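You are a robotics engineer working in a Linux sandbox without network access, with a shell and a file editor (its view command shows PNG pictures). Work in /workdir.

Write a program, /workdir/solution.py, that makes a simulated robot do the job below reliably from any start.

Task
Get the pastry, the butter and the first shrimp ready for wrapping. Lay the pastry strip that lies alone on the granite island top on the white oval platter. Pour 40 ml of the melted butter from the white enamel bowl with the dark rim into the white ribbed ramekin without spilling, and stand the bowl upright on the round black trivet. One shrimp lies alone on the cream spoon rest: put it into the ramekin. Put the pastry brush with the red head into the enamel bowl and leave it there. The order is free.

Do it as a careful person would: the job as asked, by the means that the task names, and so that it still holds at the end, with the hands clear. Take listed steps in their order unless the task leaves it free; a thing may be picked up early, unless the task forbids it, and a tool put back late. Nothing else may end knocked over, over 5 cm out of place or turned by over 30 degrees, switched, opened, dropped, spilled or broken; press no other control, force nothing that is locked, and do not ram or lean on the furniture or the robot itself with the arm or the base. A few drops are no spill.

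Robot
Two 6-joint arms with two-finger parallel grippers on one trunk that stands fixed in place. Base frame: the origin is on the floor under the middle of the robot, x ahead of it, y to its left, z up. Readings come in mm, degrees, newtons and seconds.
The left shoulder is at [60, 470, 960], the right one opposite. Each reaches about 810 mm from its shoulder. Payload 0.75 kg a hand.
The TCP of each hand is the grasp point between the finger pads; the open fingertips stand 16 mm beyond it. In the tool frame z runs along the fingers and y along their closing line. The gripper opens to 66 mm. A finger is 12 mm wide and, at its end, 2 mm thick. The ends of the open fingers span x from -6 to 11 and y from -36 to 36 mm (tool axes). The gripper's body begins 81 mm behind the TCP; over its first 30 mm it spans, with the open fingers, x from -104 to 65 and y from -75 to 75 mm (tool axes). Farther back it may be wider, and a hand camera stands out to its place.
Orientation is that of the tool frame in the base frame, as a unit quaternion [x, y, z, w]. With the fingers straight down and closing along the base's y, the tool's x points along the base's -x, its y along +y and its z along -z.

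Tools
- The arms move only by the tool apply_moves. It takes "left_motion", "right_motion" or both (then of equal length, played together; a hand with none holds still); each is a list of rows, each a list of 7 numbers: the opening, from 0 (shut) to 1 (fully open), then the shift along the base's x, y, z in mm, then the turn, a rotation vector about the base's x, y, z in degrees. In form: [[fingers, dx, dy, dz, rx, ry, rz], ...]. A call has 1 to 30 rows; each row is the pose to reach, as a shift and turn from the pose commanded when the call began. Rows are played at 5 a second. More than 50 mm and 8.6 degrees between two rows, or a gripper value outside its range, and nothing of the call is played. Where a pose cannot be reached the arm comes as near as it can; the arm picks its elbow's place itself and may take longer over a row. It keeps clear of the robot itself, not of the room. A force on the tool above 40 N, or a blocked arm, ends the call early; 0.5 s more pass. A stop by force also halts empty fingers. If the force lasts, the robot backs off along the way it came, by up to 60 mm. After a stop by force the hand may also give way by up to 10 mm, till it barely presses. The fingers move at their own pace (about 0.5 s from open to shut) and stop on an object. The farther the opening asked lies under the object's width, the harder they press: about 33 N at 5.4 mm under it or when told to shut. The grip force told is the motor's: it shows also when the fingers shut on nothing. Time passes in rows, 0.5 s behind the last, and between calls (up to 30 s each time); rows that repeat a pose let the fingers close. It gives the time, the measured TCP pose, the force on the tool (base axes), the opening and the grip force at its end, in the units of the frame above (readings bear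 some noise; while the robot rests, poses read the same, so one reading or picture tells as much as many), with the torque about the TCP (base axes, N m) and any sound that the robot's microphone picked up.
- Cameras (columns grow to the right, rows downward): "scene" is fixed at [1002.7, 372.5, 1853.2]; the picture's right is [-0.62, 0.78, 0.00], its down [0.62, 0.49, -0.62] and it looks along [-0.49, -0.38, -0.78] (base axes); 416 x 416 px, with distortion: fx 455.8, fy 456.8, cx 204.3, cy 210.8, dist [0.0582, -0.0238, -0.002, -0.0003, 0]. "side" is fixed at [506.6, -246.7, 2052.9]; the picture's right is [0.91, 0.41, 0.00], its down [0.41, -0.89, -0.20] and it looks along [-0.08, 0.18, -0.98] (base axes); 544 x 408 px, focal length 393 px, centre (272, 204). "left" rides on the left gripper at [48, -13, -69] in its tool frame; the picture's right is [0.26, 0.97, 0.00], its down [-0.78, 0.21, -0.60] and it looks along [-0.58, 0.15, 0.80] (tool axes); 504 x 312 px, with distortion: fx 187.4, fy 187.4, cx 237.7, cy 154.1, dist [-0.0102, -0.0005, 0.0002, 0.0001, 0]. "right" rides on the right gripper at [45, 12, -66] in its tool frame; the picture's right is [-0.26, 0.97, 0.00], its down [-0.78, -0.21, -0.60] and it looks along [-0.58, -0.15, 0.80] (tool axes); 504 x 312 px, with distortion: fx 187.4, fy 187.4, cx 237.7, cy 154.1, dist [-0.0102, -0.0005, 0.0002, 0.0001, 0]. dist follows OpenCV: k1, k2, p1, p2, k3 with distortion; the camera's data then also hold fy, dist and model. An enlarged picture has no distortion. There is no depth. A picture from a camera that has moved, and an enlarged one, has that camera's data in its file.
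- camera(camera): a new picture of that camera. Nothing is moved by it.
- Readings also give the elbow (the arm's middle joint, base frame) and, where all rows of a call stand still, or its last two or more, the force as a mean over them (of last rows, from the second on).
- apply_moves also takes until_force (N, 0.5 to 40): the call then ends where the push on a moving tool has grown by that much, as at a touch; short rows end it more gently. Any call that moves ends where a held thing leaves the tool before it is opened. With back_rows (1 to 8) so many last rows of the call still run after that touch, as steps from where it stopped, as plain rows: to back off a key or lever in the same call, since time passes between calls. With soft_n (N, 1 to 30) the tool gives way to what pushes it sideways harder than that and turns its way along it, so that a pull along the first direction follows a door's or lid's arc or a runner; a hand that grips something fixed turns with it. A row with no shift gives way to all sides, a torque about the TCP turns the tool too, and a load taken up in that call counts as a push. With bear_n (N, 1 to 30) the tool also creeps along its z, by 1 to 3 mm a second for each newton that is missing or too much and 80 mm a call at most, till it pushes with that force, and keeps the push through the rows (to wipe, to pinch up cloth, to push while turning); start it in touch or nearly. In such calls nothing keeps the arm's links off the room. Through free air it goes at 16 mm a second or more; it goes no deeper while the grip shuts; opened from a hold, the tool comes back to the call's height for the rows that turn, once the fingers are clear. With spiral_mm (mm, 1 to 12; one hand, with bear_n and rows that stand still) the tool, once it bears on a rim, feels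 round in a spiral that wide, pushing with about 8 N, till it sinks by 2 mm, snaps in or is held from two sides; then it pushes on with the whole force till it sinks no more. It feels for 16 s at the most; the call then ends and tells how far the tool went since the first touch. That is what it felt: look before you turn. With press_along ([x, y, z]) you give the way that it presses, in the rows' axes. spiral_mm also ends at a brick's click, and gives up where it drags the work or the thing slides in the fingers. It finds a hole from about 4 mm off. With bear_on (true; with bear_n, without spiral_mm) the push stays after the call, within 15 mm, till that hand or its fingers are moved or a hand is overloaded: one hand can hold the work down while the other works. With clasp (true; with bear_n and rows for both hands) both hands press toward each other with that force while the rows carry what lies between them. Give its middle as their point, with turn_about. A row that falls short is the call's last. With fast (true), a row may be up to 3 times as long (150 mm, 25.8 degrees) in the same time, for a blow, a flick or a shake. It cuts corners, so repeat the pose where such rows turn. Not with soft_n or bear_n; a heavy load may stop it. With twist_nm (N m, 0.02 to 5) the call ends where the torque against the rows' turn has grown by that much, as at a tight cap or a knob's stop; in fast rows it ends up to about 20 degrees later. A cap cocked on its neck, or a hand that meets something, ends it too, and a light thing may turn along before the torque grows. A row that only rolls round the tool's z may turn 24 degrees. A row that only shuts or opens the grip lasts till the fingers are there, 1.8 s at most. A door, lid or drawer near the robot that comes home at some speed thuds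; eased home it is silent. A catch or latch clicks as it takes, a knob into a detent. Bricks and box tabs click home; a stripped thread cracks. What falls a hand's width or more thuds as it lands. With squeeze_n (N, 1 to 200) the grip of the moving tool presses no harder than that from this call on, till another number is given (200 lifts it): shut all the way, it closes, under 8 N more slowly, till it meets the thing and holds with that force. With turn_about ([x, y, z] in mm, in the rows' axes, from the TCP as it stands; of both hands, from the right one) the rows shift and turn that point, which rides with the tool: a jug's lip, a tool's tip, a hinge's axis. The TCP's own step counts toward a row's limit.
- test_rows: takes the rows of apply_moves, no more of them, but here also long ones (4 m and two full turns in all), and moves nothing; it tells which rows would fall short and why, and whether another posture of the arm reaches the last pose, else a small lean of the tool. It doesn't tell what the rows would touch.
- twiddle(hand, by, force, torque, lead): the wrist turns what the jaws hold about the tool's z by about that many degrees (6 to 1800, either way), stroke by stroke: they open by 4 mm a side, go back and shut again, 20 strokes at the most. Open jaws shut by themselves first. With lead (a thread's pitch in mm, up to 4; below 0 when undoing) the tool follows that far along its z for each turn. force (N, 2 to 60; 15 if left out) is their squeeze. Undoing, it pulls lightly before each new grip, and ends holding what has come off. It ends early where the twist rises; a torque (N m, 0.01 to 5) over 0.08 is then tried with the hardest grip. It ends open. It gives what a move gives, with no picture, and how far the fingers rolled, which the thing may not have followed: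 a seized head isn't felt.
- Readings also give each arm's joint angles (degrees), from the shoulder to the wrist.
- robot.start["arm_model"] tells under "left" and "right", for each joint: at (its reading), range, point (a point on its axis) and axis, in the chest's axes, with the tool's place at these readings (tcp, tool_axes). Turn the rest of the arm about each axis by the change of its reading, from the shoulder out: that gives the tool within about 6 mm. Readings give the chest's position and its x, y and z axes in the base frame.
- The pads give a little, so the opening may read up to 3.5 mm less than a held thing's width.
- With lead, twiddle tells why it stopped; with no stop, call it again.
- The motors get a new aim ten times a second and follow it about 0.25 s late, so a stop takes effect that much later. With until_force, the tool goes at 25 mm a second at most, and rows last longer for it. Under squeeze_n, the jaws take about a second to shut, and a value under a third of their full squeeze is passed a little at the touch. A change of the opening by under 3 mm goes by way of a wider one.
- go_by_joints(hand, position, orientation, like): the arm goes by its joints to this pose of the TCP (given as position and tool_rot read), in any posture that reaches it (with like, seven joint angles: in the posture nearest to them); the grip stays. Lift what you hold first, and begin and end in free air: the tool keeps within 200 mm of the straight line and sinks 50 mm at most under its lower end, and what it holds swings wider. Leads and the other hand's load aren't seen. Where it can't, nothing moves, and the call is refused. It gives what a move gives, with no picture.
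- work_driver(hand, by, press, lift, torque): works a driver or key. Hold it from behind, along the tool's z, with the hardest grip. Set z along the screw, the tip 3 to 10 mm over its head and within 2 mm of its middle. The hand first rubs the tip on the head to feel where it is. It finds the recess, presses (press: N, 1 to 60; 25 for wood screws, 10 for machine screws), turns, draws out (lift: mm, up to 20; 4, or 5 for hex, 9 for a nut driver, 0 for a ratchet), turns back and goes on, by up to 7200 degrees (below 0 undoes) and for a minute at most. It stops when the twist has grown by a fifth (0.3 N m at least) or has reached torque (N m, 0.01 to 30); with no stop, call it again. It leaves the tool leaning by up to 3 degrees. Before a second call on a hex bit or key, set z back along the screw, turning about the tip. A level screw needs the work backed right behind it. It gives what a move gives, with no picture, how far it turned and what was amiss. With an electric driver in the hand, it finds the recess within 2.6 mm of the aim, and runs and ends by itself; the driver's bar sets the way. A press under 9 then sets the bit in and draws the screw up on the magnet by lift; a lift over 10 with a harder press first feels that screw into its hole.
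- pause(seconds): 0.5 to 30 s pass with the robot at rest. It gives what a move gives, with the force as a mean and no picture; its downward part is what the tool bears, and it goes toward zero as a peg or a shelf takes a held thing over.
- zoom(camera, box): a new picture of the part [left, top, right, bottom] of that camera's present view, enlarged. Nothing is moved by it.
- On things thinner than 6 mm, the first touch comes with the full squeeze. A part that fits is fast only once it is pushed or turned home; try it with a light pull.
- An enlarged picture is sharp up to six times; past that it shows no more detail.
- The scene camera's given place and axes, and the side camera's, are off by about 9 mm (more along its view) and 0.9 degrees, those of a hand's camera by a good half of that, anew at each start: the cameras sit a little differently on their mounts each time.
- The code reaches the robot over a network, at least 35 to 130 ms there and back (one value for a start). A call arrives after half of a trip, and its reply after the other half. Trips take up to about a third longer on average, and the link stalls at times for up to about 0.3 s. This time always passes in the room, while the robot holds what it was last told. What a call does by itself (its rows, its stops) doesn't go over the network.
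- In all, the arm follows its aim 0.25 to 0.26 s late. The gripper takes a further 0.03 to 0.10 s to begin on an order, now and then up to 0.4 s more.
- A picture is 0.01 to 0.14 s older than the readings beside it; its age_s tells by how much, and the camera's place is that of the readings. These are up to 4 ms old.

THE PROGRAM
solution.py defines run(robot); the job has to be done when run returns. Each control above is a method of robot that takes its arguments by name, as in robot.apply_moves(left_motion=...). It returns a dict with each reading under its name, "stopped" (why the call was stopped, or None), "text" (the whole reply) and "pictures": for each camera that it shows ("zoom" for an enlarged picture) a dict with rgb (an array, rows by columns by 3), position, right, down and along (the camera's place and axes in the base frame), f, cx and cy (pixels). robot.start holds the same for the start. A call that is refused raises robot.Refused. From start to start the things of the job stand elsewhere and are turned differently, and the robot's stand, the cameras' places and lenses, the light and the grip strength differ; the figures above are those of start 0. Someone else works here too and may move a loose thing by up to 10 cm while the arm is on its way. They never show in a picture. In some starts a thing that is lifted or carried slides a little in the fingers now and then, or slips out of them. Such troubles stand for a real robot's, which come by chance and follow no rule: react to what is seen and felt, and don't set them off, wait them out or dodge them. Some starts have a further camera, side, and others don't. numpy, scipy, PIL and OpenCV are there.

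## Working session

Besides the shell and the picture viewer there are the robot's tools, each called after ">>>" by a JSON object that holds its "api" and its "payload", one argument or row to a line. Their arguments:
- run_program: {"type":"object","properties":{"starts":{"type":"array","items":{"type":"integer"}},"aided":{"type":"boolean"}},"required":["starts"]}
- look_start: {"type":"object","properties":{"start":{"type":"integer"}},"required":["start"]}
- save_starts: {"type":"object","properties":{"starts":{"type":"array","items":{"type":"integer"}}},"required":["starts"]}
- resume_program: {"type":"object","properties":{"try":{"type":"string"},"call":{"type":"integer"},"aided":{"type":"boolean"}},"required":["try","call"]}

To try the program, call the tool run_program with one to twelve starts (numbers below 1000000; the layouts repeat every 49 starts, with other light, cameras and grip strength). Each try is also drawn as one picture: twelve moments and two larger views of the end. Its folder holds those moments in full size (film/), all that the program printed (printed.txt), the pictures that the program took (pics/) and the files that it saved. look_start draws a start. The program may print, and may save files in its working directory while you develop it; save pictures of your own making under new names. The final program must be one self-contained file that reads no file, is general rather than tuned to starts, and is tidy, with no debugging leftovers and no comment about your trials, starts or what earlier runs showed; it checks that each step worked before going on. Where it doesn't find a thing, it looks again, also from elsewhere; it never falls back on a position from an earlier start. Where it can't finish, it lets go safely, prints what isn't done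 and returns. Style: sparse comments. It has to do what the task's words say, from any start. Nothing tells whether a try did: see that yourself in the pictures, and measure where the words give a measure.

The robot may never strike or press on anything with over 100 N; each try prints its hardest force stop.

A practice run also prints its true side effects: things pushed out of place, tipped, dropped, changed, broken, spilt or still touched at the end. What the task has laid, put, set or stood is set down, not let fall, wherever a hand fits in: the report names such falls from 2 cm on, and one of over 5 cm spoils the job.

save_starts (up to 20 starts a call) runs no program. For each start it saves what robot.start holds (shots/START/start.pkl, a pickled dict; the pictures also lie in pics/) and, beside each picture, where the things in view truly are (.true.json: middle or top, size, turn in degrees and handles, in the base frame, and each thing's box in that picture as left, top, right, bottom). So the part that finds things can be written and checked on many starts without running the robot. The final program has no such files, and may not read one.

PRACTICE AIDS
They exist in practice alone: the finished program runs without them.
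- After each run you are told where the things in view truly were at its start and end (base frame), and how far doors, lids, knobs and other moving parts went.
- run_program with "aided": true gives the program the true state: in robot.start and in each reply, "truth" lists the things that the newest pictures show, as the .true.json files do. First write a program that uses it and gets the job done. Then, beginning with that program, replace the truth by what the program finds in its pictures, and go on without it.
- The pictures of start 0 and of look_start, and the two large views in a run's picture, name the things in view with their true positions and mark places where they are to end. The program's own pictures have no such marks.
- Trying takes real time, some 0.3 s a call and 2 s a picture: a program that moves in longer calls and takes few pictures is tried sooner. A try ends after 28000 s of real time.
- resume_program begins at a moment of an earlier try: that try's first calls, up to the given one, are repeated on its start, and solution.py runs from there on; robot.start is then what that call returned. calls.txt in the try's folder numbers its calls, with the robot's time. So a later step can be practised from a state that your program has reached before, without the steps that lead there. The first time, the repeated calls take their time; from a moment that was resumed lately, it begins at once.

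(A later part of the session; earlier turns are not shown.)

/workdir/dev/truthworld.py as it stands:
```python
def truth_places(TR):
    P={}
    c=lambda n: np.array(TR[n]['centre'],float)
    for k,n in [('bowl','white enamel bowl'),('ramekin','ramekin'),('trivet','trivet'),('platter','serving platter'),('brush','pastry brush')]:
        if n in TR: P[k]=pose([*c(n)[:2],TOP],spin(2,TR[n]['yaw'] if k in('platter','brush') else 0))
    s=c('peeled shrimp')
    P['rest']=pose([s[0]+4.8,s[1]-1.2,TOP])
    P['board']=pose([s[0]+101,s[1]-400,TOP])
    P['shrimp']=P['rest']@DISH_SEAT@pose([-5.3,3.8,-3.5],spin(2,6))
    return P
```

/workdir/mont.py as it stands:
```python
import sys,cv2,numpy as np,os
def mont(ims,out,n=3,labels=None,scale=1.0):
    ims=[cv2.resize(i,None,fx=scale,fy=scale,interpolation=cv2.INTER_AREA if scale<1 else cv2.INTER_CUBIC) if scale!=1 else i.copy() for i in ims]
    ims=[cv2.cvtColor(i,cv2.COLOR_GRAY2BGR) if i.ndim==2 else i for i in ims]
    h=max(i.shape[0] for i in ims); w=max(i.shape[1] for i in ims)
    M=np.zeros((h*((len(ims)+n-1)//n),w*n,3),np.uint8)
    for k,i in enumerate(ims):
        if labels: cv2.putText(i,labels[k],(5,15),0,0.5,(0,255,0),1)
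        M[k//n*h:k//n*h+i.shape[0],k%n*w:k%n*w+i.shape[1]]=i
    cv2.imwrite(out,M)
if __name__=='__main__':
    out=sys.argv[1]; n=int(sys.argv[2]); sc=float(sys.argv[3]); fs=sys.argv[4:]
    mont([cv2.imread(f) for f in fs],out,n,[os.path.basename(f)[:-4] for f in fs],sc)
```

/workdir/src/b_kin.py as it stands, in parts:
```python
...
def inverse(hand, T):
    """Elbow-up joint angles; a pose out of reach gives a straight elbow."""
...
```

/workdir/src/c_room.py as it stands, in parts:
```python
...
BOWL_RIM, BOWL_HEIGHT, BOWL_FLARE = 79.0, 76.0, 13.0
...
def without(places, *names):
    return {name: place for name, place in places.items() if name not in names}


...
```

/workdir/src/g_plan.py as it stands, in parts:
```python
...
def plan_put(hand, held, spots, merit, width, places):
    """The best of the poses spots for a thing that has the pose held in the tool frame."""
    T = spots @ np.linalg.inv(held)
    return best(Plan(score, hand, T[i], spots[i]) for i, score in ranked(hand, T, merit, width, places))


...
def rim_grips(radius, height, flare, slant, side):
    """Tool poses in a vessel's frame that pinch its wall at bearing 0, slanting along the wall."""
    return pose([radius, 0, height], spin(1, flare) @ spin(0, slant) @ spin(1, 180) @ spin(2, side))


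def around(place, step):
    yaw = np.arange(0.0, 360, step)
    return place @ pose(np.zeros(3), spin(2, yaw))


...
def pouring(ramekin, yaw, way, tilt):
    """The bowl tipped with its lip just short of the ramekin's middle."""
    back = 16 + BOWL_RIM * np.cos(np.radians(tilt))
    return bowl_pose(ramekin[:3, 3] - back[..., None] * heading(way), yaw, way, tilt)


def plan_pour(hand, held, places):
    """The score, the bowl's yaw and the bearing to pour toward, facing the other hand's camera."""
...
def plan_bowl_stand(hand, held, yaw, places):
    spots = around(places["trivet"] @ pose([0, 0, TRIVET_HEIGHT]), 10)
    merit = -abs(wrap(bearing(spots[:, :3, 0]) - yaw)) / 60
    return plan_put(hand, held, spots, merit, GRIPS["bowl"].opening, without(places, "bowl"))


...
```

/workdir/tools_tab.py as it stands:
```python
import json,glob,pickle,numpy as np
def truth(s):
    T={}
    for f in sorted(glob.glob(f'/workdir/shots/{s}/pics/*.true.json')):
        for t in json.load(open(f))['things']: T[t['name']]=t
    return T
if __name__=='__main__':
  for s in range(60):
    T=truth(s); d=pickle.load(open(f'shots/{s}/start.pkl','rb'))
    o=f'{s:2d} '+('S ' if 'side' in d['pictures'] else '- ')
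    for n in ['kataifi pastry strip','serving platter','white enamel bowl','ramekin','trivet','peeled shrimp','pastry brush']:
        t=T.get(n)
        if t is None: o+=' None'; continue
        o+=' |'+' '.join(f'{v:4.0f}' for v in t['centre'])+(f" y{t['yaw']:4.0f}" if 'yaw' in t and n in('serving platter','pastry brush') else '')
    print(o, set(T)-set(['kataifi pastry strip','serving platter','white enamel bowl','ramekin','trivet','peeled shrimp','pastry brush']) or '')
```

```bash
cd /workdir; awk '{n=substr($0,2,3)+0} n>=400 && n<=680' runs/035_start980/dev.txt | grep -v "stays(" | sed 's/the force on the tool passed its limit at 40 N (the readings are from after the stop); the commanded pose is now the measured one/40N/' | cut -c1-260
```

```text
[421 537.1]      lower(right 989.18) -> 992.37 <[ 422.9 -135.1  992.4] x-16 z143/13> w5.0 q[  50.    9.   99.  -28.   45. -102.] e[ 0.6 -3.6  1.3 -0.9  1.6  1.7] F[7.1, 8.8, 13.1] 
[422 538.5]      set_fingers(right 44) -> None <[ 419.5 -136.9  985.9] x-16 z144/12> w43.9 q[  50.   10.  100.  -28.   45. -102.] e[ 0.5 -3.7  0.5 -0.9  1.7  1.4] F[1.1, 1.8, 5.8] 
[425 544.7]  point_camera(Plan(-0.2 right <[ 366.8  -98.9 1080.1] x-5 z154/36> | None)) -> None  
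[428 544.7]  inspect(bowl) -> <[436.2 -64.6 932. ] x-100 z0/0> (0.83, 1.00) TRUE [438.0, -65.0, 971.0] -170.0 0 
[428 544.7]  bowl_stands() -> True  
[428 544.7]  shrimp_in() -> False  
[428 544.7]  > put_shrimp()
[430 552.4]    FAILED in point_camera the arm has not followed its aim
[430 552.4]  > recover()
[445 566.6]  shrimp_in() -> False  
[445 566.6]  > put_shrimp()
[447 574.9]    point_camera(Plan(-2.2 left <[ 536.    68.1 1044.5] x-80 z145/-55> | None)) -> None  
[449 574.9]    inspect(ramekin) -> <[596.3   0.2 914. ] x0 z0/0> (0.97, 1.00) TRUE [600.0, 0.0, 937.0] -90.0 0 
[451 580.1]    point_camera(Plan(-2.2 left <[ 599.4   87.8 1034.4] x-68 z139/-39> | None)) -> None  
[453 580.1]    inspect(rest) -> <[685.1  31.9 914. ] x2 z0/0> (0.93, 1.00)  
[461 580.1]    search(shrimp views:sc,sc,sc,sc,sc,sc,le,ri) -> ((<[681.2  34.5 933.2] x13 z17/-178>, 0.82), (<[670.9  27.6 930.1] x-35 z17/-178>, 0.61), (<[685.7  49.6 934.7] x49 z17/-178>, 0.57), (<[679.    8.4 932.3] x-147 z17/-178>, 0.42))  
[463 586.7]    point_camera(Plan(-2.4 left <[ 586.6   95.6 1042.3] x-71 z133/-38> | None)) -> None  
[465 586.7]    inspect(shrimp) -> <[681.4  33.  933.2] x5 z17/-178> (0.81, 1.00) TRUE [684.0, 33.0, 932.0]   
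[465 586.7]    plan_room_for_shrimp((Plan(-5.3 left <[664.3  23.8 941.6] x173 z119/-16> | <[687.2  28.4 934.9] x-29 z17/-178>), Plan(-4.5 left <[680.8  57.  947.4] x92 z126/-34> | <[684.   31.7 934. ] x13 z17/-178>), Plan(-4.5 left <[680.6  60.2 944.9] x-86 z1
[465 586.7]    > move_ramekin([507.9  88.6 914. ])
[465 586.7]      > take(ramekin Plan(-7.1 left <[555.2  -8.7 964.4] x100 z132/-80> | <[596.3   0.2 914. ] x0 z0/0>))
[466 594.4]        set_fingers(left 30) -> None <[ 583.9   95.  1042.2] x-71 z133/-38> w30.0 q[ -35.   30.   63.   -4.   40. -152.] e[-0.1 -0.1 -1.3  0.   0.4 -0.1] F[-6.7, 6.1, -1.6] 
[468 600.4]        point_camera(Plan(-0.6 right <[ 480.6 -128.3 1138.7] x142 z143/65> | None)) -> None  
[480 617.9]        approach(left <[555.2  -8.7 964.4] x100 z132/-80>) -> None err [ 0.9  0.9 -0.5] <[555.5  -7.5 988.6] x98 z131/-79> w30.0 q[-36.  51.  36. -37.  59.  54.] e[ 0.2 -1.2  0.5 -0.4 -0.8  0.3] F[10.4, -7.9, 6.9] 
[488 626.3]        lower(left 964.36) -> 957.67 <[557.   -6.6 957.7] x101 z132/-80> w30.0 q[-35.  53.  36. -37.  58.  54.] e[ 0.1 -2.  -0.6 -0.4  0.   0.2] F[24.0, -17.0, 3.1] 
[489 627.8]        set_fingers(left 0 200) -> None <[556.9  -6.4 957.2] x101 z132/-80> w7.9 q[-35.  53.  37. -37.  58.  54.] e[ 0.1 -1.9 -0.7 -0.4  0.1  0. ] F[11.1, -8.1, -0.1] 
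[489 627.8]      < take -> left  
[491 630.8]      STOPPED stopped in row 3 (left hand): 40N {'left': ([9.7, -6.2, 4.5], [35.4, 51.3, 0.0, 35.9, 36.0, 59.7, -52.5]), 'right': ([3.4, 1.8, 1.9], [31.4, 17.5, 0.0, 59.9, 22.6, 71.1, 72.7])}
[493 632.6]      FAILED in move_ramekin the ramekin has slipped
[493 632.6]  > recover()
[494 633.6]    STOPPED stopped in row 2 (left hand): 40N {'left': ([-26.1, 17.8, -6.1], [35.4, 51.0, 0.0, 35.2, 36.1, 59.9, -52.4]), 'right': ([3.8, 2.1, 2.4], [31.5, 14.2, 0.0, 59.6, 21.1, 70.9, 72.7])}
[496 635.4]    FAILED in set_fingers stopped in row 2 (left hand): 40N
[496 635.4]  > recover()
[511 654.0]    search(ramekin views:sc,sc,sc,sc,sc,sc,le,ri) -> ((<[591.7   0.7 914. ] x0 z0/0>, 0.99), (<[ 452.5 -328.   914. ] x0 z0/0>, 0.31))  
[511 654.0]  shrimp_in() -> False  
[511 654.0]  > put_shrimp()
[513 663.2]    point_camera(Plan(-2.1 left <[ 531.7   68.6 1044.5] x-80 z145/-55> | None)) -> None  
[515 663.2]    inspect(ramekin) -> <[591.3   0.7 914. ] x0 z0/0> (0.97, 1.00) TRUE [595.0, 0.0, 937.0] -100.0 0 
[517 669.4]    point_camera(Plan(-2.2 left <[ 599.5   87.8 1034.4] x-68 z139/-39> | None)) -> None  
[519 669.4]    inspect(rest) -> <[685.1  32.  914. ] x2 z0/0> (0.96, 1.00)  
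[527 669.4]    search(shrimp views:sc,sc,sc,sc,sc,sc,le,ri) -> ((<[681.4  34.4 933.3] x8 z17/-178>, 0.81), (<[671.6  28.1 930.3] x-34 z17/-178>, 0.66), (<[685.6  44.1 934.7] x35 z17/-178>, 0.64), (<[679.    8.1 932.2] x-147 z17/-178>, 0.40))  
[529 676.1]    point_camera(Plan(-2.4 left <[ 586.8   95.5 1042.4] x-71 z133/-38> | None)) -> None  
[531 676.1]    inspect(shrimp) -> <[681.5  33.3 933.3] x8 z17/-178> (0.82, 1.00) TRUE [684.0, 33.0, 932.0]   
[531 676.1]    plan_room_for_shrimp((Plan(-4.5 left <[679.3  60.6 944.5] x-83 z128/-29> | <[684.1  32.2 934.1] x16 z17/-178>), Plan(-4.4 left <[681.4  52.5 947.6] x90 z126/-35> | <[685.5  30.8 934.4] x24 z17/-178>), Plan(-4.5 left <[679.8  56.7 947.5] x97 z128
[531 676.1]    > move_ramekin([572.2 -10.3 914. ])
[531 676.1]      > take(ramekin Plan(-6.6 left <[619.5  31.8 964.4] x140 z132/-40> | <[591.3   0.7 914. ] x0 z0/0>))
[532 681.8]        set_fingers(left 30) -> None <[ 586.4   97.1 1041.4] x-71 z134/-38> w30.0 q[ -35.   30.   62.   -4.   42. -152.] e[-0.1 -0.6 -0.1 -0.1 -0.5  0.2] F[-2.1, 1.7, 2.9] 
[534 688.1]        point_camera(Plan(-1.2 right <[ 532.1  -94.6 1127.6] x60 z133/60> | None)) -> None  
[546 702.8]        approach(left <[619.5  31.8 964.4] x140 z132/-40>) -> None err [-0.5 -2.   3.4] <[618.6  30.1 992.7] x139 z130/-40> w30.0 q[-38.  46.  45.  -3.  38.   3.] e[ 0.  -2.9 -0.5  0.3 -0.4 -0.2] F[8.2, -7.1, -3.4] 
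[555 712.5]        lower(left 964.36) -> 965.09 <[619.7  29.8 965.1] x139 z132/-40> w30.0 q[-38.  49.  44.  -3.  38.   3.] e[ 0.  -1.6  0.   0.4 -0.6 -0.3] F[6.8, -5.7, 1.7] 
[556 713.9]        set_fingers(left 0 200) -> None <[620.2  29.6 965.5] x139 z132/-40> w4.7 q[-38.  49.  44.  -3.  38.   3.] e[ 0.  -1.6  0.   0.2 -0.5 -0.2] F[-12.4, 8.1, -0.6] 
[556 713.9]      < take -> left  
[569 730.1]      lower(left 959.48) -> 965.71 <[604.4  18.  965.7] x140 z131/-41> w4.7 q[-40.  46.  49.  -1.  35.   0.] e[-0.2 -1.7 -0.6  0.2  0.5  0.2] F[24.4, -21.0, 4.5] 
[570 732.3]      set_fingers(left 30) -> None <[603.4  18.5 964.8] x140 z131/-41> w29.7 q[-40.  46.  49.  -1.  36.   0.] e[-0.2 -1.7 -0.6  0.4  0.   0.2] F[-18.0, 14.4, -4.5] 
[575 746.6]    point_camera(Plan(-0.8 right <[ 521.7  -80.4 1045.4] x60 z144/60> | None)) -> None  
[577 746.6]    inspect(ramekin) -> <[578.6 -16.2 914. ] x0 z0/0> (0.97, 1.00) TRUE [582.0, -16.0, 937.0] -94.0 0 
[579 753.6]    point_camera(Plan(-3.3 left <[ 609.5  115.5 1023.1] x-86 z133/-53> | None)) -> None  
[581 753.6]    inspect(rest) -> <[684.9  31.8 914. ] x3 z0/0> (0.93, 1.00)  
[583 757.8]    point_camera(Plan(-2.3 left <[ 605.9  116.8 1042.4] x-86 z133/-53> | None)) -> None  
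[585 757.8]    inspect(shrimp) -> <[681.3  33.4 933.2] x6 z17/-178> (0.86, 1.00) TRUE [684.0, 33.0, 932.0]   
[585 757.8]    > take(shrimp Plan(-16.7 left <[679.7  60.7 944.6] x-84 z128/-30> | <[683.9  32.2 934. ] x15 z17/-178>))
[586 761.3]      set_fingers(left 30) -> None <[ 606.1  116.1 1045.8] x-86 z133/-53> w29.7 q[ -28.   34.   54.  -24.   50. -122.] e[ 0.2 -0.8 -0.  -0.2 -0.3  0. ] F[-20.4, 9.2, -5.7] 
[588 765.5]      point_camera(Plan(-0.9 right <[ 562.5  -63.7 1089.7] x89 z128/53> | None)) -> None  
[594 774.3]      STOPPED stopped in row 5 (left hand): 40N {'left': ([-11.8, 9.4, -2.9], [34.4, 55.2, 0.0, 32.7, -5.7, 37.2, 147.7]), 'right': ([-8.1, -6.0, -4.7], [33.7, 28.6, 0.0, 57.7, 22.6, 43.2, 128.9])}
[596 776.0]      FAILED in approach stopped in row 5 (left hand): 40N
[596 776.0]  > recover()
[597 777.0]    STOPPED stopped in row 3 (left hand): 40N {'left': ([3.4, -2.3, 5.2], [34.3, 53.1, 0.0, 32.5, -5.7, 36.2, 147.8]), 'right': ([-12.5, -8.0, -6.9], [33.7, 28.0, 0.0, 57.8, 22.5, 43.0, 128.3])}
[599 778.8]    FAILED in recover stopped in row 3 (left hand): 40N
[599 778.8]  > recover()
[614 798.1]  shrimp_in() -> False  
[614 798.1]  > put_shrimp()
[616 805.6]    point_camera(Plan(-2.0 right <[ 524.4  -84.9 1045.4] x60 z144/60> | None)) -> None  
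[618 805.6]    inspect(ramekin) -> <[578.7 -16.3 914. ] x0 z0/0> (0.97, 1.00) TRUE [582.0, -16.0, 937.0] -94.0 0 
[620 812.4]    point_camera(Plan(-3.3 left <[ 609.3  115.4 1023.1] x-86 z133/-53> | None)) -> None  
[622 812.4]    inspect(rest) -> <[684.9  31.9 914. ] x3 z0/0> (0.94, 1.00)  
[630 812.4]    search(shrimp views:sc,sc,sc,sc,sc,sc,le,ri) -> ((<[681.3  33.6 933.3] x8 z17/-177>, 0.83), (<[670.3  26.6 929.9] x-36 z17/-177>, 0.62), (<[684.4  54.6 934.5] x62 z17/-177>, 0.57), (<[696.8  26.4 937.8] x-112 z17/-177>, 0.36))  
[632 817.8]    point_camera(Plan(-2.3 left <[ 605.7  117.1 1042.4] x-86 z133/-53> | None)) -> None  
[634 817.8]    inspect(shrimp) -> <[681.   33.3 933.2] x7 z17/-177> (0.83, 1.00) TRUE [684.0, 33.0, 932.0]   
[634 817.8]    plan_room_for_shrimp((Plan(-5.3 left <[664.3  23.6 941.6] x176 z119/-14> | <[687.   28.9 934.9] x-26 z17/-177>), Plan(-4.5 left <[679.2  60.6 944.6] x-84 z128/-30> | <[683.7  32.1 934. ] x15 z17/-177>), Plan(-4.5 left <[679.5  57.4 947.2] x94 z1
[634 817.8]    > take(shrimp Plan(-16.6 left <[679.2  60.6 944.6] x-84 z128/-30> | <[683.7  32.1 934. ] x15 z17/-177>))
[635 826.1]      set_fingers(left 30) -> None <[ 605.8  118.  1040.6] x-86 z134/-53> w29.7 q[ -28.   34.   56.  -24.   49. -123.] e[-0.  -0.3 -1.1  0.   0.3 -0.3] F[-8.7, 5.8, -0.8] 
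[637 829.8]      point_camera(Plan(-0.9 right <[ 562.   -63.8 1089.6] x89 z128/53> | None)) -> None  
[648 841.8]      approach(left <[679.2  60.6 944.6] x-84 z128/-30>) -> None err [-1.3 -1.4 -7.9] <[678.   59.2 961.7] x-84 z127/-30> w29.7 q[ -35.   56.   33.    6.   37. -149.] e[-0.2 -1.3  0.1  0.3 -0.3 -0.1] F[14.0, -9.4, 4.6] 
[654 848.2]      lower(left 944.60) -> 945.29 <[677.   59.5 945.3] x-84 z128/-30> w29.7 q[ -35.   57.   34.    6.   37. -149.] e[-0.1 -2.2 -0.6 -0.   0.  -0.2] F[-0.5, 0.3, -2.3] 
[655 851.0]      set_fingers(left 0 5) -> None <[677.6  59.  947.4] x-84 z128/-30> w0.0 q[ -35.   57.   34.    7.   36. -149.] e[-0.1 -2.2 -0.5 -0.1  0.2 -0.1] F[21.7, -16.0, 2.1] 
[655 851.0]      FAILED in take the fingers missed the shrimp
[655 851.0]  > recover()
[656 852.5]    set_fingers(left 30) -> None <[677.6  59.  947.3] x-84 z128/-30> w30.0 q[ -35.   57.   34.    6.   36. -149.] e[-0.1 -2.2 -0.5 -0.   0.3 -0.1] F[21.5, -14.7, 1.3] 
[657 853.8]    STOPPED stopped in row 3 (left hand): 40N {'left': ([-30.3, 21.6, -3.8], [34.9, 55.3, 0.0, 34.2, -6.6, 36.5, 149.1]), 'right': ([-9.1, -6.0, -5.9], [34.0, 28.3, 0.0, 57.8, 22.3, 43.7, 128.4])}
[659 855.5]    FAILED in recover stopped in row 3 (left hand): 40N
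[659 855.5]  > recover()
[660 856.7]    STOPPED stopped in row 3 (left hand): 40N {'left': ([-30.0, 21.6, -5.4], [35.0, 51.9, 0.0, 35.4, -6.7, 36.1, 149.5]), 'right': ([-11.6, -7.7, -8.2], [34.0, 27.9, 0.0, 57.5, 21.9, 44.0, 128.3])}
[662 858.5]    STOPPED stopped (left hand): 40N {'left': ([-25.2, 18.1, -7.6], [35.2, 51.3, 0.0, 35.2, -7.1, 36.3, 150.1]), 'right': ([-9.0, -4.8, -5.2], [34.0, 27.8, 0.0, 57.4, 21.9, 44.1, 128.3])}
[662 858.5]    FAILED in recover stopped in row 3 (left hand): 40N
[662 858.5]  > recover()
[667 871.5]    FAILED in recover the arm has not followed its aim
[667 871.5]  > recover()
[673 882.8]    FAILED in recover the arm has not followed its aim
[673 882.8]  > recover()
```

```bash
cd /workdir; for d in runs/*_start*; do n=${d##*start}; l=$((n%49)); case $l in 0|20|6|25|33|35|45) if [ -f $d/printed.txt ]; then r=${d#runs/}; r=${r%%_*}; if [ $r -ge 010 ] 2>/dev/null; then echo "$d L$l stops=$(grep -c STOPPED $d/dev.txt 2>/dev/null) $(grep -c 'Not done' $d/printed.txt) $(tail -1 $d/printed.txt | cut -c1-230)"; fi; fi;; esac; done
```

```text
runs/010_start0 L0 stops= 0 <run_path>.Stopped: stopped in row 3 (left hand): the force on the tool passed its limit at 40 N (the readings are from after the stop); the commanded pose is now the measured one
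runs/011_start104 L6 stops= 0 {'left': 7, 'right': 7} 22.4
runs/011_start118 L20 stops= 0 {'left': 7, 'right': 7} 23.2
runs/011_start131 L33 stops= 0 {'left': 7, 'right': 7} 24.6
runs/012_start6 L6 stops= 2 [1458 1520.4]  END
runs/013_start0 L0 stops=6 1 t 625.3 calls 607 fails ['331 approach: stopped in row 3 (left hand): the force on the too', '407 approach: stopped in row 9 (left hand): the force on the too', '426 approach: stopped in row 9 (left hand): the force on the too', '
runs/013_start20 L20 stops=8 3 t 1935.0 calls 2207 fails ['203 pour_butter: stopped in row 4 (right hand): the force on the to', '234 pour_butter: stopped in row 6 (right hand): the force on the to', '265 pour_butter: stopped in row 10 (right hand): the force o
runs/013_start6 L6 stops=0 0 t 667.2 calls 562 fails [] ml 39.2
runs/014_start25 L25 stops=0 0 t 342.5 calls 295 fails [] ml None
runs/015_start0 L0 stops=0 0 t 165.9 calls 151 fails [] ml None
runs/015_start6 L6 stops=0 0 t 178.8 calls 143 fails [] ml None
runs/016_start0 L0 stops=0 0 t 160.0 calls 149 fails [] ml None
runs/016_start25 L25 stops=0 0 t 153.1 calls 148 fails [] ml None
runs/016_start6 L6 stops=0 0 t 171.8 calls 139 fails [] ml None
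runs/017_start0 L0 stops=1 0 t 552.9 calls 495 fails ['355 approach: stopped in row 8 (left hand): the force on the too'] ml 40.6
runs/017_start20 L20 stops=0 0 t 705.2 calls 580 fails [] ml 38.7
runs/019_start1013 L33 stops=0 0 t 725.5 calls 621 fails ['521 approach: the brush has moved'] ml 41.1
runs/019_start1015 L35 stops=3 0 t 813.6 calls 651 fails ['382 approach: stopped in row 3 (right hand): the force on the to', '386 recover: stopped in row 3 (right hand): the force on the to', '462 approach: stopped in row 12 (right hand): the force on the t'] ml
runs/035_start1025 L45 stops=0 0 t 707.9 calls 535 fails [] ml 41.6
runs/035_start980 L0 stops=21 2 t 1068.7 calls 806 fails ['116 clings top 934.0', '122 clings top 933.0', '128 clings top 933.0', '209 pour_butter: stopped in row 3 (right hand): the force on the to', '236 pour_butter: stopped in row 11 (right hand): the force o
```

```bash
cd /workdir; cat dev/lib.py | head -60; cat dev/dry.py | head -70; ls dev | tr '\n' ' '
```

```text
import glob,sys,pickle,time,os
sys.path.insert(0,'/workdir')
from mont import mont
for _f in sorted(glob.glob('/workdir/src/[a-y]_*.py')): exec(compile(open(_f).read(),_f,'exec'))
np.set_printoptions(linewidth=200,suppress=True,precision=2)
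def qof(rd,h): return np.delete(rd[h+'_joint angles'],2)*MIRROR[h]
def told(rd,h): return pose(rd[h+'_position'],Rotation.from_quat(rd[h+'_tool_rot']).as_matrix())
def unplain(o):
    if isinstance(o,dict):
        if '_view' in o:
            v=View.__new__(View); v.__dict__.update(o); return v
        return {k:unplain(v) for k,v in o.items()}
    if isinstance(o,list): return [unplain(v) for v in o]
    return o
def load(run,name='data.pkl'): return unplain(pickle.load(open(f'/workdir/runs/{run}/{name}','rb')))
def gridpic(v,c,half,z,res=0.25,step=10,marks=()):
    g=Grid(np.array(c[:2])-half,np.array(c[:2])+half,res); im=g.mosaic(v if isinstance(v,list) else [v],z)[0][:,:,::-1].copy()
    hx,hy=np.broadcast_to(half,2)
    for t in range(-300,301,step):
        i=int((t+hx)/res); j=int((t+hy)/res)
        if 0<=i<im.shape[0]: im[i,::3]=(255,0,0); cv2.putText(im,str(t),(0,i),0,0.35,(0,255,0))
        if 0<=j<im.shape[1]: im[::3,j]=(255,0,0); cv2.putText(im,str(t),(j,10),0,0.35,(0,255,0))
    for m in marks:
        for p in np.atleast_2d(m):
            s=on_plane((v[0] if isinstance(v,list) else v).T,(v[0] if isinstance(v,list) else v).rays(p[None]),z)[0]; cv2.circle(im,(int((s[1]-g.low[1])/res),int((s[0]-g.low[0])/res)),1,(0,0,255),-1)
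    return im
def over(v,pts,k=1.0,gam=0.8):
    im=cv2.resize((255*(v.rgb[:,:,::-1]/255.)**gam).astype(np.uint8),None,fx=k,fy=k,interpolation=cv2.INTER_CUBIC)
    for n,P in enumerate(pts):
        for u in v.project(np.atleast_2d(P)):
            if abs(u).max()<1e4: cv2.circle(im,(int((u[0]+.5)*k),int((u[1]+.5)*k)),1,[(0,0,255),(0,255,0),(255,0,0),(255,0,255),(0,255,255)][n%5],-1)
    return im
# kinematic dry run with perception stubbed by the truth
import sys,os,pickle,glob
sys.path.insert(0,'/workdir')
G=globals()
for _f in sorted(glob.glob('/workdir/src/[a-z]_*.py')): exec(compile(open(_f).read(),_f,'exec'))
from tools_tab import truth
exec(open('/workdir/dev/truthworld.py').read())
def told(rd,h): return pose(rd[h+'_position'],Rotation.from_quat(rd[h+'_tool_rot']).as_matrix())
class Fake:
    class Refused(Exception): pass
    def __init__(s,n):
        s.start=pickle.load(open(f'/workdir/shots/{n}/start.pkl','rb'))
        s.T={h:told(s.start,h) for h in HANDS}; s.t=0; s.w={h:66. for h in HANDS}; s.calls=0
    def rep(s,**k):
        r=dict(s.start); r.update(t=s.t,stopped=None,text='',**k); s.calls+=1
        for h in HANDS:
            q=inverse(h,s.T[h]); q=q-np.array([0,-1.4,-.4,0,-.17,0]); T=forward(h,q)
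            r[h+'_position']=T[:3,3]; r[h+'_tool_rot']=Rotation.from_matrix(T[:3,:3]).as_quat(); r[h+'_joint angles']=np.insert(q*MIRROR[h],2,0); r[h+'_gripper_width']=s.w[h]
        return r
    def go_by_joints(s,hand,position,orientation,like): s.T[hand]=pose(position,Rotation.from_quat(orientation).as_matrix()); s.t+=2; return s.rep()
    def apply_moves(s,**k):
        for h in HANDS:
            if h+'_motion' in k:
                m=np.array(k[h+'_motion']); assert 1<=len(m)<=30
                a=np.r_[np.zeros((1,7)),m]; assert np.linalg.norm(np.diff(a[:,1:4],axis=0),axis=1).max()<50
                Rr=turn(a[:,4:]); assert np.linalg.norm(turn_between(Rr[:-1],Rr[1:]),axis=1).max()<8.6
                Ts=pose(s.T[h][:3,3]+m[:,1:4],turn(m[:,4:])@s.T[h][:3,:3]); q=inverse(h,Ts); arm=JOB.rig.arms[h]
                if joint_room(q).min()<0: say('LIMIT',h,q[joint_room(q).argmin()])
                if len(q)>1 and abs(np.diff(q,axis=0)).max()>20: say('JUMP',h,abs(np.diff(q,axis=0)).max(0))
                if arm.load=='bowl':
                    tl=np.degrees(np.arccos((Ts@arm.held)[:,2,2])).max()
                    if tl>30 and len(m)>8: say('TILT',tl)
                g=arm.other.gap_to(Ts).min()
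                if g<10: say('GAP',h,g)
                s.T[h]=Ts[-1]; s.w[h]=max(m[-1,0]*66,9); n=len(m)
        s.t+=n*.2+.6; return s.rep()
    def pause(s,seconds): s.t+=seconds; return s.rep()
    def camera(s,camera): return s.rep()
    def zoom(s,camera,box): return s.rep(pictures={'zoom':s.start['pictures'][camera]})
N=int(sys.argv[1]); TR=truth(N); P=truth_places(TR)
Calibration.fit=lambda *a:{'l':7}
def _upd(s,e,v=()): s.places.update({k:v for k,v in P.items() if k!='shrimp' and k not in s.places and not s.holder(k)})
Scene.update=_upd
def _insp(s,n):
    T=s.places.setdefault(n,P[n]); s.look_at(T[:3,3],100); LOG['found']=[(T,1.,1.)]; return T
Scene.inspect=_insp
def _strip_i(s):
    k=np.array(TR['kataifi pastry strip']['centre'],float); T=pose([*k[:2],TOP+4],spin(2,-9.5))
    if 'strip' in JOB.taken_at: T=P['platter']
    s.strip=carry(T,Grid((-106,-19),(106,19),2).at(0).reshape(-1,3)); return s.strip
Scene.inspect_strip=_strip_i
Scene.confirm=lambda s,p:None
def _reg(s,a): LOG['sup']=0
Job.regard=_reg
def _m(s,v):
    a=v.other; s.volume=max(s.volume,5.5*(np.degrees(np.arccos((a.tool@a.held)[2,2]))-45.5))
Job.measure=_m
shows_shrimp=shows_brush=lambda *a:True
_ji=Job.__init__
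def ji(s,r): G['JOB']=s; _ji(s,r)
Job.__init__=ji
exec(open('/workdir/dev/log.py').read().replace('_strip(','_strp('))
os.chdir('/tmp'); f=Fake(N); run(f); print(f.t,f.calls)
a1.py a10.py a11.py a12.py a13.py a14.py a15.py a16.py a17.py a18.py a19.py a2.py a20.py a21.py a22.py a23.py a24.py a25.py a26.py a27.py a28.py a29.py a3.py a30.py a31.py a32.py a33.py a34.py a35.py a36.py a37.py a38.py a39.py a4.py a40.py a41.py a42.py a43.py a44.py a5.py a6.py a7.py a8.py a9.py base.py carve.py carve2.py common.py dev.txt dry.py ds.py e1.py e2.py e3.py e30.py ed.py fake.py jumps.py lib.py log.py noside.py p1.py p10.py p2.py p3.py p4.py p5.py p6.py p7.py p8.py p9.py rep.py t1.py t10.py t11.py t12.py t13.py t14.py t15.py t16.py t17.py t18.py t19.py t2.py t20.py t21.py t22.py t23.py t3.py t4.py t5.py t6.py t7.py t8.py t9.py truthworld.py v0.py v1.py v10.py v2.py v3.py v4.py v5.py v6.py v7.py v8.py v9.py x1.py x2.py x3.py x4.py x5.py x6.py x7.py x8.py x9.py y0.py 
```

```bash
cd /workdir; cat dev/truthworld.py; cat src/c_room.py; ls shots | sort -n | tr '\n' ' '; nproc
```

```text
def truth_places(TR):
    P={}
    c=lambda n: np.array(TR[n]['centre'],float)
    for k,n in [('bowl','white enamel bowl'),('ramekin','ramekin'),('trivet','trivet'),('platter','serving platter'),('brush','pastry brush')]:
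        if n in TR: P[k]=pose([*c(n)[:2],TOP],spin(2,TR[n]['yaw'] if k in('platter','brush') else 0))
    s=c('peeled shrimp')
    P['rest']=pose([s[0]+4.8,s[1]-1.2,TOP])
    P['board']=pose([s[0]+101,s[1]-400,TOP])
    P['shrimp']=P['rest']@DISH_SEAT@pose([-5.3,3.8,-3.5],spin(2,6))
    return P


# ---------------------------------------------------------------- shapes and clearances

class Turned:
    """A solid of revolution, given by its (radius, height) outline; squash narrows it along y."""

    def __init__(self, outline, squash=1.0):
        self.outline, self.squash = np.array(outline, float), squash
        image = np.ones((720, 560), np.uint8)
        cv2.fillPoly(image, [np.round(2 * self.outline + [0, 200]).astype(np.int32)], 0)
        outside, inside = (cv2.distanceTransform(i, cv2.DIST_L2, 5) for i in (image, 1 - image))
        self.table = (outside - inside) / 2

    def distance(self, p):
        r = np.hypot(p[..., 0], p[..., 1] / self.squash)
        rows, columns = np.clip(2 * p[..., 2] + 200.5, 0, 719), np.minimum(2 * r + 0.5, 559)
        return self.table[rows.astype(int), columns.astype(int)] * self.squash ** 0.3

    def skin(self):
        return np.concatenate([ring(r, z, 24) for r, z in self.outline if r]) * [1, self.squash, 1]


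class Block:
    def __init__(self, low, high):
        self.low, self.high = np.array(low, np.float32), np.array(high, np.float32)

    def distance(self, p):
        out = np.maximum(self.low - p, p - self.high)
        return np.linalg.norm(np.maximum(out, 0), axis=-1) + np.minimum(out.max(-1), 0)

    def skin(self):
        return np.array(list(itertools.product(*map(np.linspace, self.low, self.high, (5, 2, 2)))), float)


class Solid:
    """A thing's parts; seat is their frame within the thing's frame."""

    def __init__(self, *parts, seat=np.eye(4)):
        self.parts, self.seat = parts, seat
        self.skins = [carry(seat, part.skin()) for part in parts]
        self.skin = np.concatenate(self.skins)

    def distance(self, points, T):
        T = (T @ self.seat).astype(np.float32)
        local = (points.astype(np.float32) - T[:3, 3]) @ T[:3, :3]
        return np.min([part.distance(local) for part in self.parts], 0)


def ring(radius, z, count=72):
    return radius * heading(np.arange(count) * 360 / count) + [0, 0, z]


BOWL_RIM, BOWL_HEIGHT, BOWL_FLARE = 79.0, 76.0, 13.0
RAMEKIN_RADIUS, RAMEKIN_HEIGHT, RAMEKIN_BORE, RAMEKIN_FLOOR = 45.0, 46.5, 39.0, 8.5
PLATTER_LENGTH, PLATTER_OVAL, PLATTER_HEIGHT, PLATTER_FLOOR = 150.0, 0.69, 28.0, 6.0
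TRIVET_RADIUS, TRIVET_HEIGHT = 90.0, 18.0
DISH_RADIUS, DISH_DEPTH, DISH_SEAT = 47.0, 12.5, pose([0, 0, 24], spin(1, -16.6))
BRUSH_LENGTH, BRUSH_HEIGHT = 103.0, 11.0
BOARD_HEIGHT = 38.0

SHAPES = {
    "bowl": Solid(Turned([(0, 0), (40, 0), (51, 11), (60, 24), (68.5, 41), (73, 61), (81, 73), (81, 78), (76, 78),
                          (70, 61), (65, 41), (57, 25), (48, 13), (38, 4), (0, 4)])),
    "ramekin": Solid(Turned([(0, 0), (45, 0), (45, 46.5), (40, 46.5), (39, 8.5), (0, 8.5)])),
    "platter": Solid(Turned([(0, 0), (105, 0), (150, 24), (150, 28), (146, 28), (103, 6), (0, 6)], PLATTER_OVAL)),
    "trivet": Solid(Turned([(0, 0), (90, 0), (90, 18), (0, 18)])),
    "rest": Solid(Turned([(0, -16), (29, -16), (47.5, -2), (47.5, 0.5), (44.5, 0.5), (28, -12.5), (0, -12.5)]),
                  Block((45, -14, -6), (115, 14, 2)), seat=DISH_SEAT),
    "shrimp": Solid(Block((-29, -22, -7), (8, -3, 7)), Block((2, -8, -7), (21, 33, 7))),
    "brush": Solid(Block((-103, -10, 0), (45, 10, 11)), Block((45, -18, 0), (103, 18, 11))),
    "board": Solid(Block((0, 0, 0), (400, 620, BOARD_HEIGHT))),
}


def finger_points(width):
    """Points along the edges of each of the two fingers, in the tool frame."""
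    z = np.r_[16:-44:-3.5, -48:-72:-6]
    low, high, thick = (np.interp(-z, [-16, 20, 55], v) for v in ([-4, -14, -27], [9, 18, 29], [2, 16, 31]))
    middle = (low + high) / 2
    edges = [(low, 0), (middle, 0), (high, 0), (low, thick), (middle, thick), (high, thick)]
    return [np.concatenate([np.c_[x, side * (width / 2 + t + 0 * z), z] for x, t in edges]) for side in (-1, 1)]


def body_balls(hand):
    """Balls (x, y, z, radius) that fill the gripper's body and its two camera mounts."""
    y = np.linspace(-69, 69, 13)
    rail = [np.c_[np.interp(abs(y), [15, 69], x), y, 0 * y + z, 0 * y + 8]
            for z, ends in ((-77, ([-16, -14], [0, 0], [15, 12])), (-89, ([-31, -16], [28, 14])),
                            (-98, ([-32, -14], [20, 12]))) for x in ends]
    side = 12.5 if hand == "right" else -12.5
    others = [(52, side, -81, 15), (38, side, -87, 8), (-97, -9, -114, 22), (-97, 9, -114, 22), (-76, -9, -122, 20),
              (-76, 9, -122, 20), (-50, 0, -124, 18)] + [(-3, 0, z, 34) for z in range(-120, -201, -20)]
    return np.concatenate(rail + [others])


BODY = {hand: body_balls(hand) for hand in HANDS}


def link_points(start, end, count):
    return start[..., None, :] + np.linspace(0, 1, count)[:, None] * (end - start)[..., None, :]


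def arm_balls(hand, T):
    """Centres and radii of balls that fill the forearm and the gripper's body."""
    elbow, wrist, _ = skeleton(hand, inverse(hand, T))
    return (np.concatenate([carry(T, BODY[hand][:, :3]), link_points(wrist, elbow, 12)], -2),
            np.r_[BODY[hand][:, 3], [32] * 12])


def clearance(points, places, radii=0.0):
    """The least distance of each set of points or balls from the placed things."""
    least = np.full(points.shape[:-2], 60.0)
    for name, T in places.items():
        least = np.minimum(least, (SHAPES[name].distance(points, T) - radii).min(-1))
    return least


def without(places, *names):
    return {name: place for name, place in places.items() if name not in names}


def only(places, *names):
    return {name: place for name, place in places.items() if name in names}


def ground(points, places):
    """The height of the surface on which a thing would lie at each of the points."""
    height, flat = np.full(points.shape[:-1], TOP), points[..., None, :] * [1, 1, 0]
    for z in TOP + np.arange(0.5, BOARD_HEIGHT):
        height[clearance(flat + z * UP, only(places, "platter", "trivet", "board")) < 0] = z + 0.5
    return height
0 1 2 3 4 5 6 7 8 9 10 11 12 13 14 15 16 17 18 19 20 21 22 23 24 25 26 27 28 29 30 31 32 33 34 35 36 37 38 39 40 41 42 43 44 45 46 47 48 49 50 51 52 53 54 55 56 57 58 59 2
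```

```bash
cd /workdir; cat > dev/b1.py <<'EOF'
exec(open('/workdir/dev/lib.py').read())
from tools_tab import truth
exec(open('/workdir/dev/truthworld.py').read())
np.set_printoptions(precision=0)
for N in map(int,sys.argv[1:]):
    P=truth_places(truth(N)); Q=without(P,'shrimp')
    print('layout',N,{k:v[:2,3] for k,v in P.items() if k in('bowl','ramekin','trivet')})
    bowls=around(Q['bowl'],5)
    for slant,side in itertools.product((55,48,40,25,10),(-90,90)):
        hand='right'
        grip=rim_grips(73.4,60.4,BOWL_FLARE,slant,side); held=np.linalg.inv(grip)
        s,yaw,way=plan_pour(hand,held,Q)
        q=inverse(hand,pouring(Q['ramekin'],yaw,way,np.array([25.,45,62]))@grip)
        p=plan_put(hand,held,bowls,np.zeros(len(bowls)),44,Q)
        print(slant,side,f'pour {s:.1f} yaw {yaw} way {way} elbow',q[:,2],'q4',q[:,4],'q5',q[:,5],f'stand {plan_bowl_stand(hand,held,yaw,Q).score:.1f} grasp {p.score:.1f}', '' if p.pose is None else inverse(hand,p.pose))
EOF
python3 dev/b1.py 0 20 6
```

```text
layout 0 {'bowl': array([ 661., -208.]), 'ramekin': array([600.,   0.]), 'trivet': array([425., -72.])}
55 -90 pour -0.2 yaw 260.0 way 140.0 elbow [54. 60. 64.] q4 [49. 56. 65.] q5 [ 86.  99. 104.] stand 0.0 grasp -inf 
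55 90 pour -0.3 yaw 260.0 way 140.0 elbow [54. 60. 64.] q4 [49. 56. 65.] q5 [-94. -81. -76.] stand 0.0 grasp -inf 
48 -90 pour -2.0 yaw 265.0 way 130.0 elbow [51. 55. 58.] q4 [51. 54. 60.] q5 [63. 71. 75.] stand -0.1 grasp -inf 
48 90 pour -2.0 yaw 265.0 way 130.0 elbow [51. 55. 58.] q4 [51. 54. 60.] q5 [-117. -109. -105.] stand -0.1 grasp -inf 
40 -90 pour -8.4 yaw 260.0 way 140.0 elbow [37. 50. 56.] q4 [58. 56. 61.] q5 [60. 77. 87.] stand 0.0 grasp -2.4 [ 28.  30.  73. -36.  50.  80.]
40 90 pour -8.4 yaw 260.0 way 140.0 elbow [37. 50. 56.] q4 [58. 56. 61.] q5 [-120. -103.  -93.] stand 0.0 grasp -1.3 [  28.   30.   73.  -36.   50. -100.]
25 -90 pour -inf yaw 180.0 way 90.0 elbow [11. 11. 11.] q4 [129. 132. 133.] q5 [114. 101.  88.] stand -0.2 grasp -0.3 [20. 35. 59. -5. 58. 39.]
25 90 pour -inf yaw 180.0 way 90.0 elbow [11. 11. 11.] q4 [129. 132. 133.] q5 [-66. -79. -92.] stand -0.2 grasp -0.2 [  26.   34.   61.  -20.   65. -106.]
10 -90 pour -inf yaw 180.0 way 90.0 elbow [11. 11. 11.] q4 [123. 129. 132.] q5 [119. 108.  97.] stand 0.0 grasp -0.6 [24. 38. 50. -6. 76. 75.]
10 90 pour -inf yaw 180.0 way 90.0 elbow [11. 11. 11.] q4 [123. 129. 132.] q5 [-61. -72. -83.] stand 0.0 grasp -0.6 [  24.   38.   50.   -6.   76. -105.]
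layout 20 {'bowl': array([ 623., -143.]), 'ramekin': array([600.,   0.]), 'trivet': array([ 429., -102.])}
55 -90 pour -0.2 yaw 260.0 way 140.0 elbow [54. 60. 64.] q4 [49. 56. 65.] q5 [ 86.  99. 104.] stand 0.0 grasp -inf 
55 90 pour -0.3 yaw 270.0 way 150.0 elbow [53. 62. 67.] q4 [37. 44. 56.] q5 [-98. -74. -66.] stand 0.0 grasp -inf 
48 -90 pour -2.0 yaw 265.0 way 130.0 elbow [51. 55. 58.] q4 [51. 54. 60.] q5 [63. 71. 75.] stand -0.1 grasp -inf 
48 90 pour -2.0 yaw 265.0 way 130.0 elbow [51. 55. 58.] q4 [51. 54. 60.] q5 [-117. -109. -105.] stand -0.1 grasp -inf 
40 -90 pour -8.4 yaw 260.0 way 140.0 elbow [37. 50. 56.] q4 [58. 56. 61.] q5 [60. 77. 87.] stand 0.0 grasp -2.4 [ 37.  31.  72. -39.  56.  88.]
40 90 pour -8.4 yaw 260.0 way 140.0 elbow [37. 50. 56.] q4 [58. 56. 61.] q5 [-120. -103.  -93.] stand 0.0 grasp -1.3 [ 37.  31.  72. -39.  56. -92.]
25 -90 pour -inf yaw 180.0 way 90.0 elbow [11. 11. 11.] q4 [129. 132. 133.] q5 [114. 101.  88.] stand 0.0 grasp -0.3 [ 37.  37.  55. -25.  75.  94.]
25 90 pour -inf yaw 180.0 way 90.0 elbow [11. 11. 11.] q4 [129. 132. 133.] q5 [-66. -79. -92.] stand 0.0 grasp -0.2 [  32.   33.   63.  -18.   62. -110.]
10 -90 pour -inf yaw 180.0 way 90.0 elbow [11. 11. 11.] q4 [123. 129. 132.] q5 [119. 108.  97.] stand 0.0 grasp -0.4 [31. 37. 52. -7. 76. 77.]
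10 90 pour -inf yaw 180.0 way 90.0 elbow [11. 11. 11.] q4 [123. 129. 132.] q5 [-61. -72. -83.] stand 0.0 grasp -0.4 [  31.   37.   52.   -7.   76. -103.]
layout 6 {'bowl': array([ 590., -200.]), 'ramekin': array([600., -50.]), 'trivet': array([ 425., -122.])}
55 -90 pour 0.0 yaw 270.0 way 150.0 elbow [67. 75. 79.] q4 [31. 43. 57.] q5 [ 90. 116. 122.] stand 0.0 grasp -inf 
55 90 pour -0.0 yaw 270.0 way 150.0 elbow [67. 75. 79.] q4 [31. 43. 57.] q5 [-90. -64. -58.] stand 0.0 grasp -inf 
48 -90 pour 0.0 yaw 270.0 way 150.0 elbow [61. 72. 78.] q4 [34. 39. 52.] q5 [ 71. 102. 114.] stand 0.0 grasp -inf 
48 90 pour 0.0 yaw 270.0 way 150.0 elbow [61. 72. 78.] q4 [34. 39. 52.] q5 [-109.  -78.  -66.] stand 0.0 grasp -inf 
40 -90 pour -0.1 yaw 260.0 way 140.0 elbow [55. 66. 71.] q4 [50. 51. 60.] q5 [65. 85. 96.] stand 0.0 grasp -2.4 [ 33.  19.  90. -42.  48.  91.]
40 90 pour -0.1 yaw 260.0 way 140.0 elbow [55. 66. 71.] q4 [50. 51. 60.] q5 [-115.  -95.  -84.] stand 0.0 grasp -1.3 [ 33.  19.  90. -42.  48. -89.]
25 -90 pour -8.7 yaw 245.0 way 140.0 elbow [35. 52. 60.] q4 [71. 65. 68.] q5 [65. 81. 94.] stand -0.1 grasp -0.3 [ 31.  21.  81. -23.  59.  83.]
25 90 pour -8.7 yaw 245.0 way 140.0 elbow [35. 52. 60.] q4 [71. 65. 68.] q5 [-115.  -99.  -86.] stand -0.1 grasp -0.2 [  21.   23.   79.    0.   50. -152.]
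10 -90 pour -inf yaw 180.0 way 90.0 elbow [11. 11. 11.] q4 [122. 127. 130.] q5 [115. 105.  95.] stand 0.0 grasp -0.2 [ 33.  26.  70. -13.  73. 107.]
10 90 pour -inf yaw 180.0 way 90.0 elbow [11. 11. 11.] q4 [122. 127. 130.] q5 [-65. -75. -85.] stand 0.0 grasp -0.2 [ 33.  26.  70. -13.  73. -73.]
```

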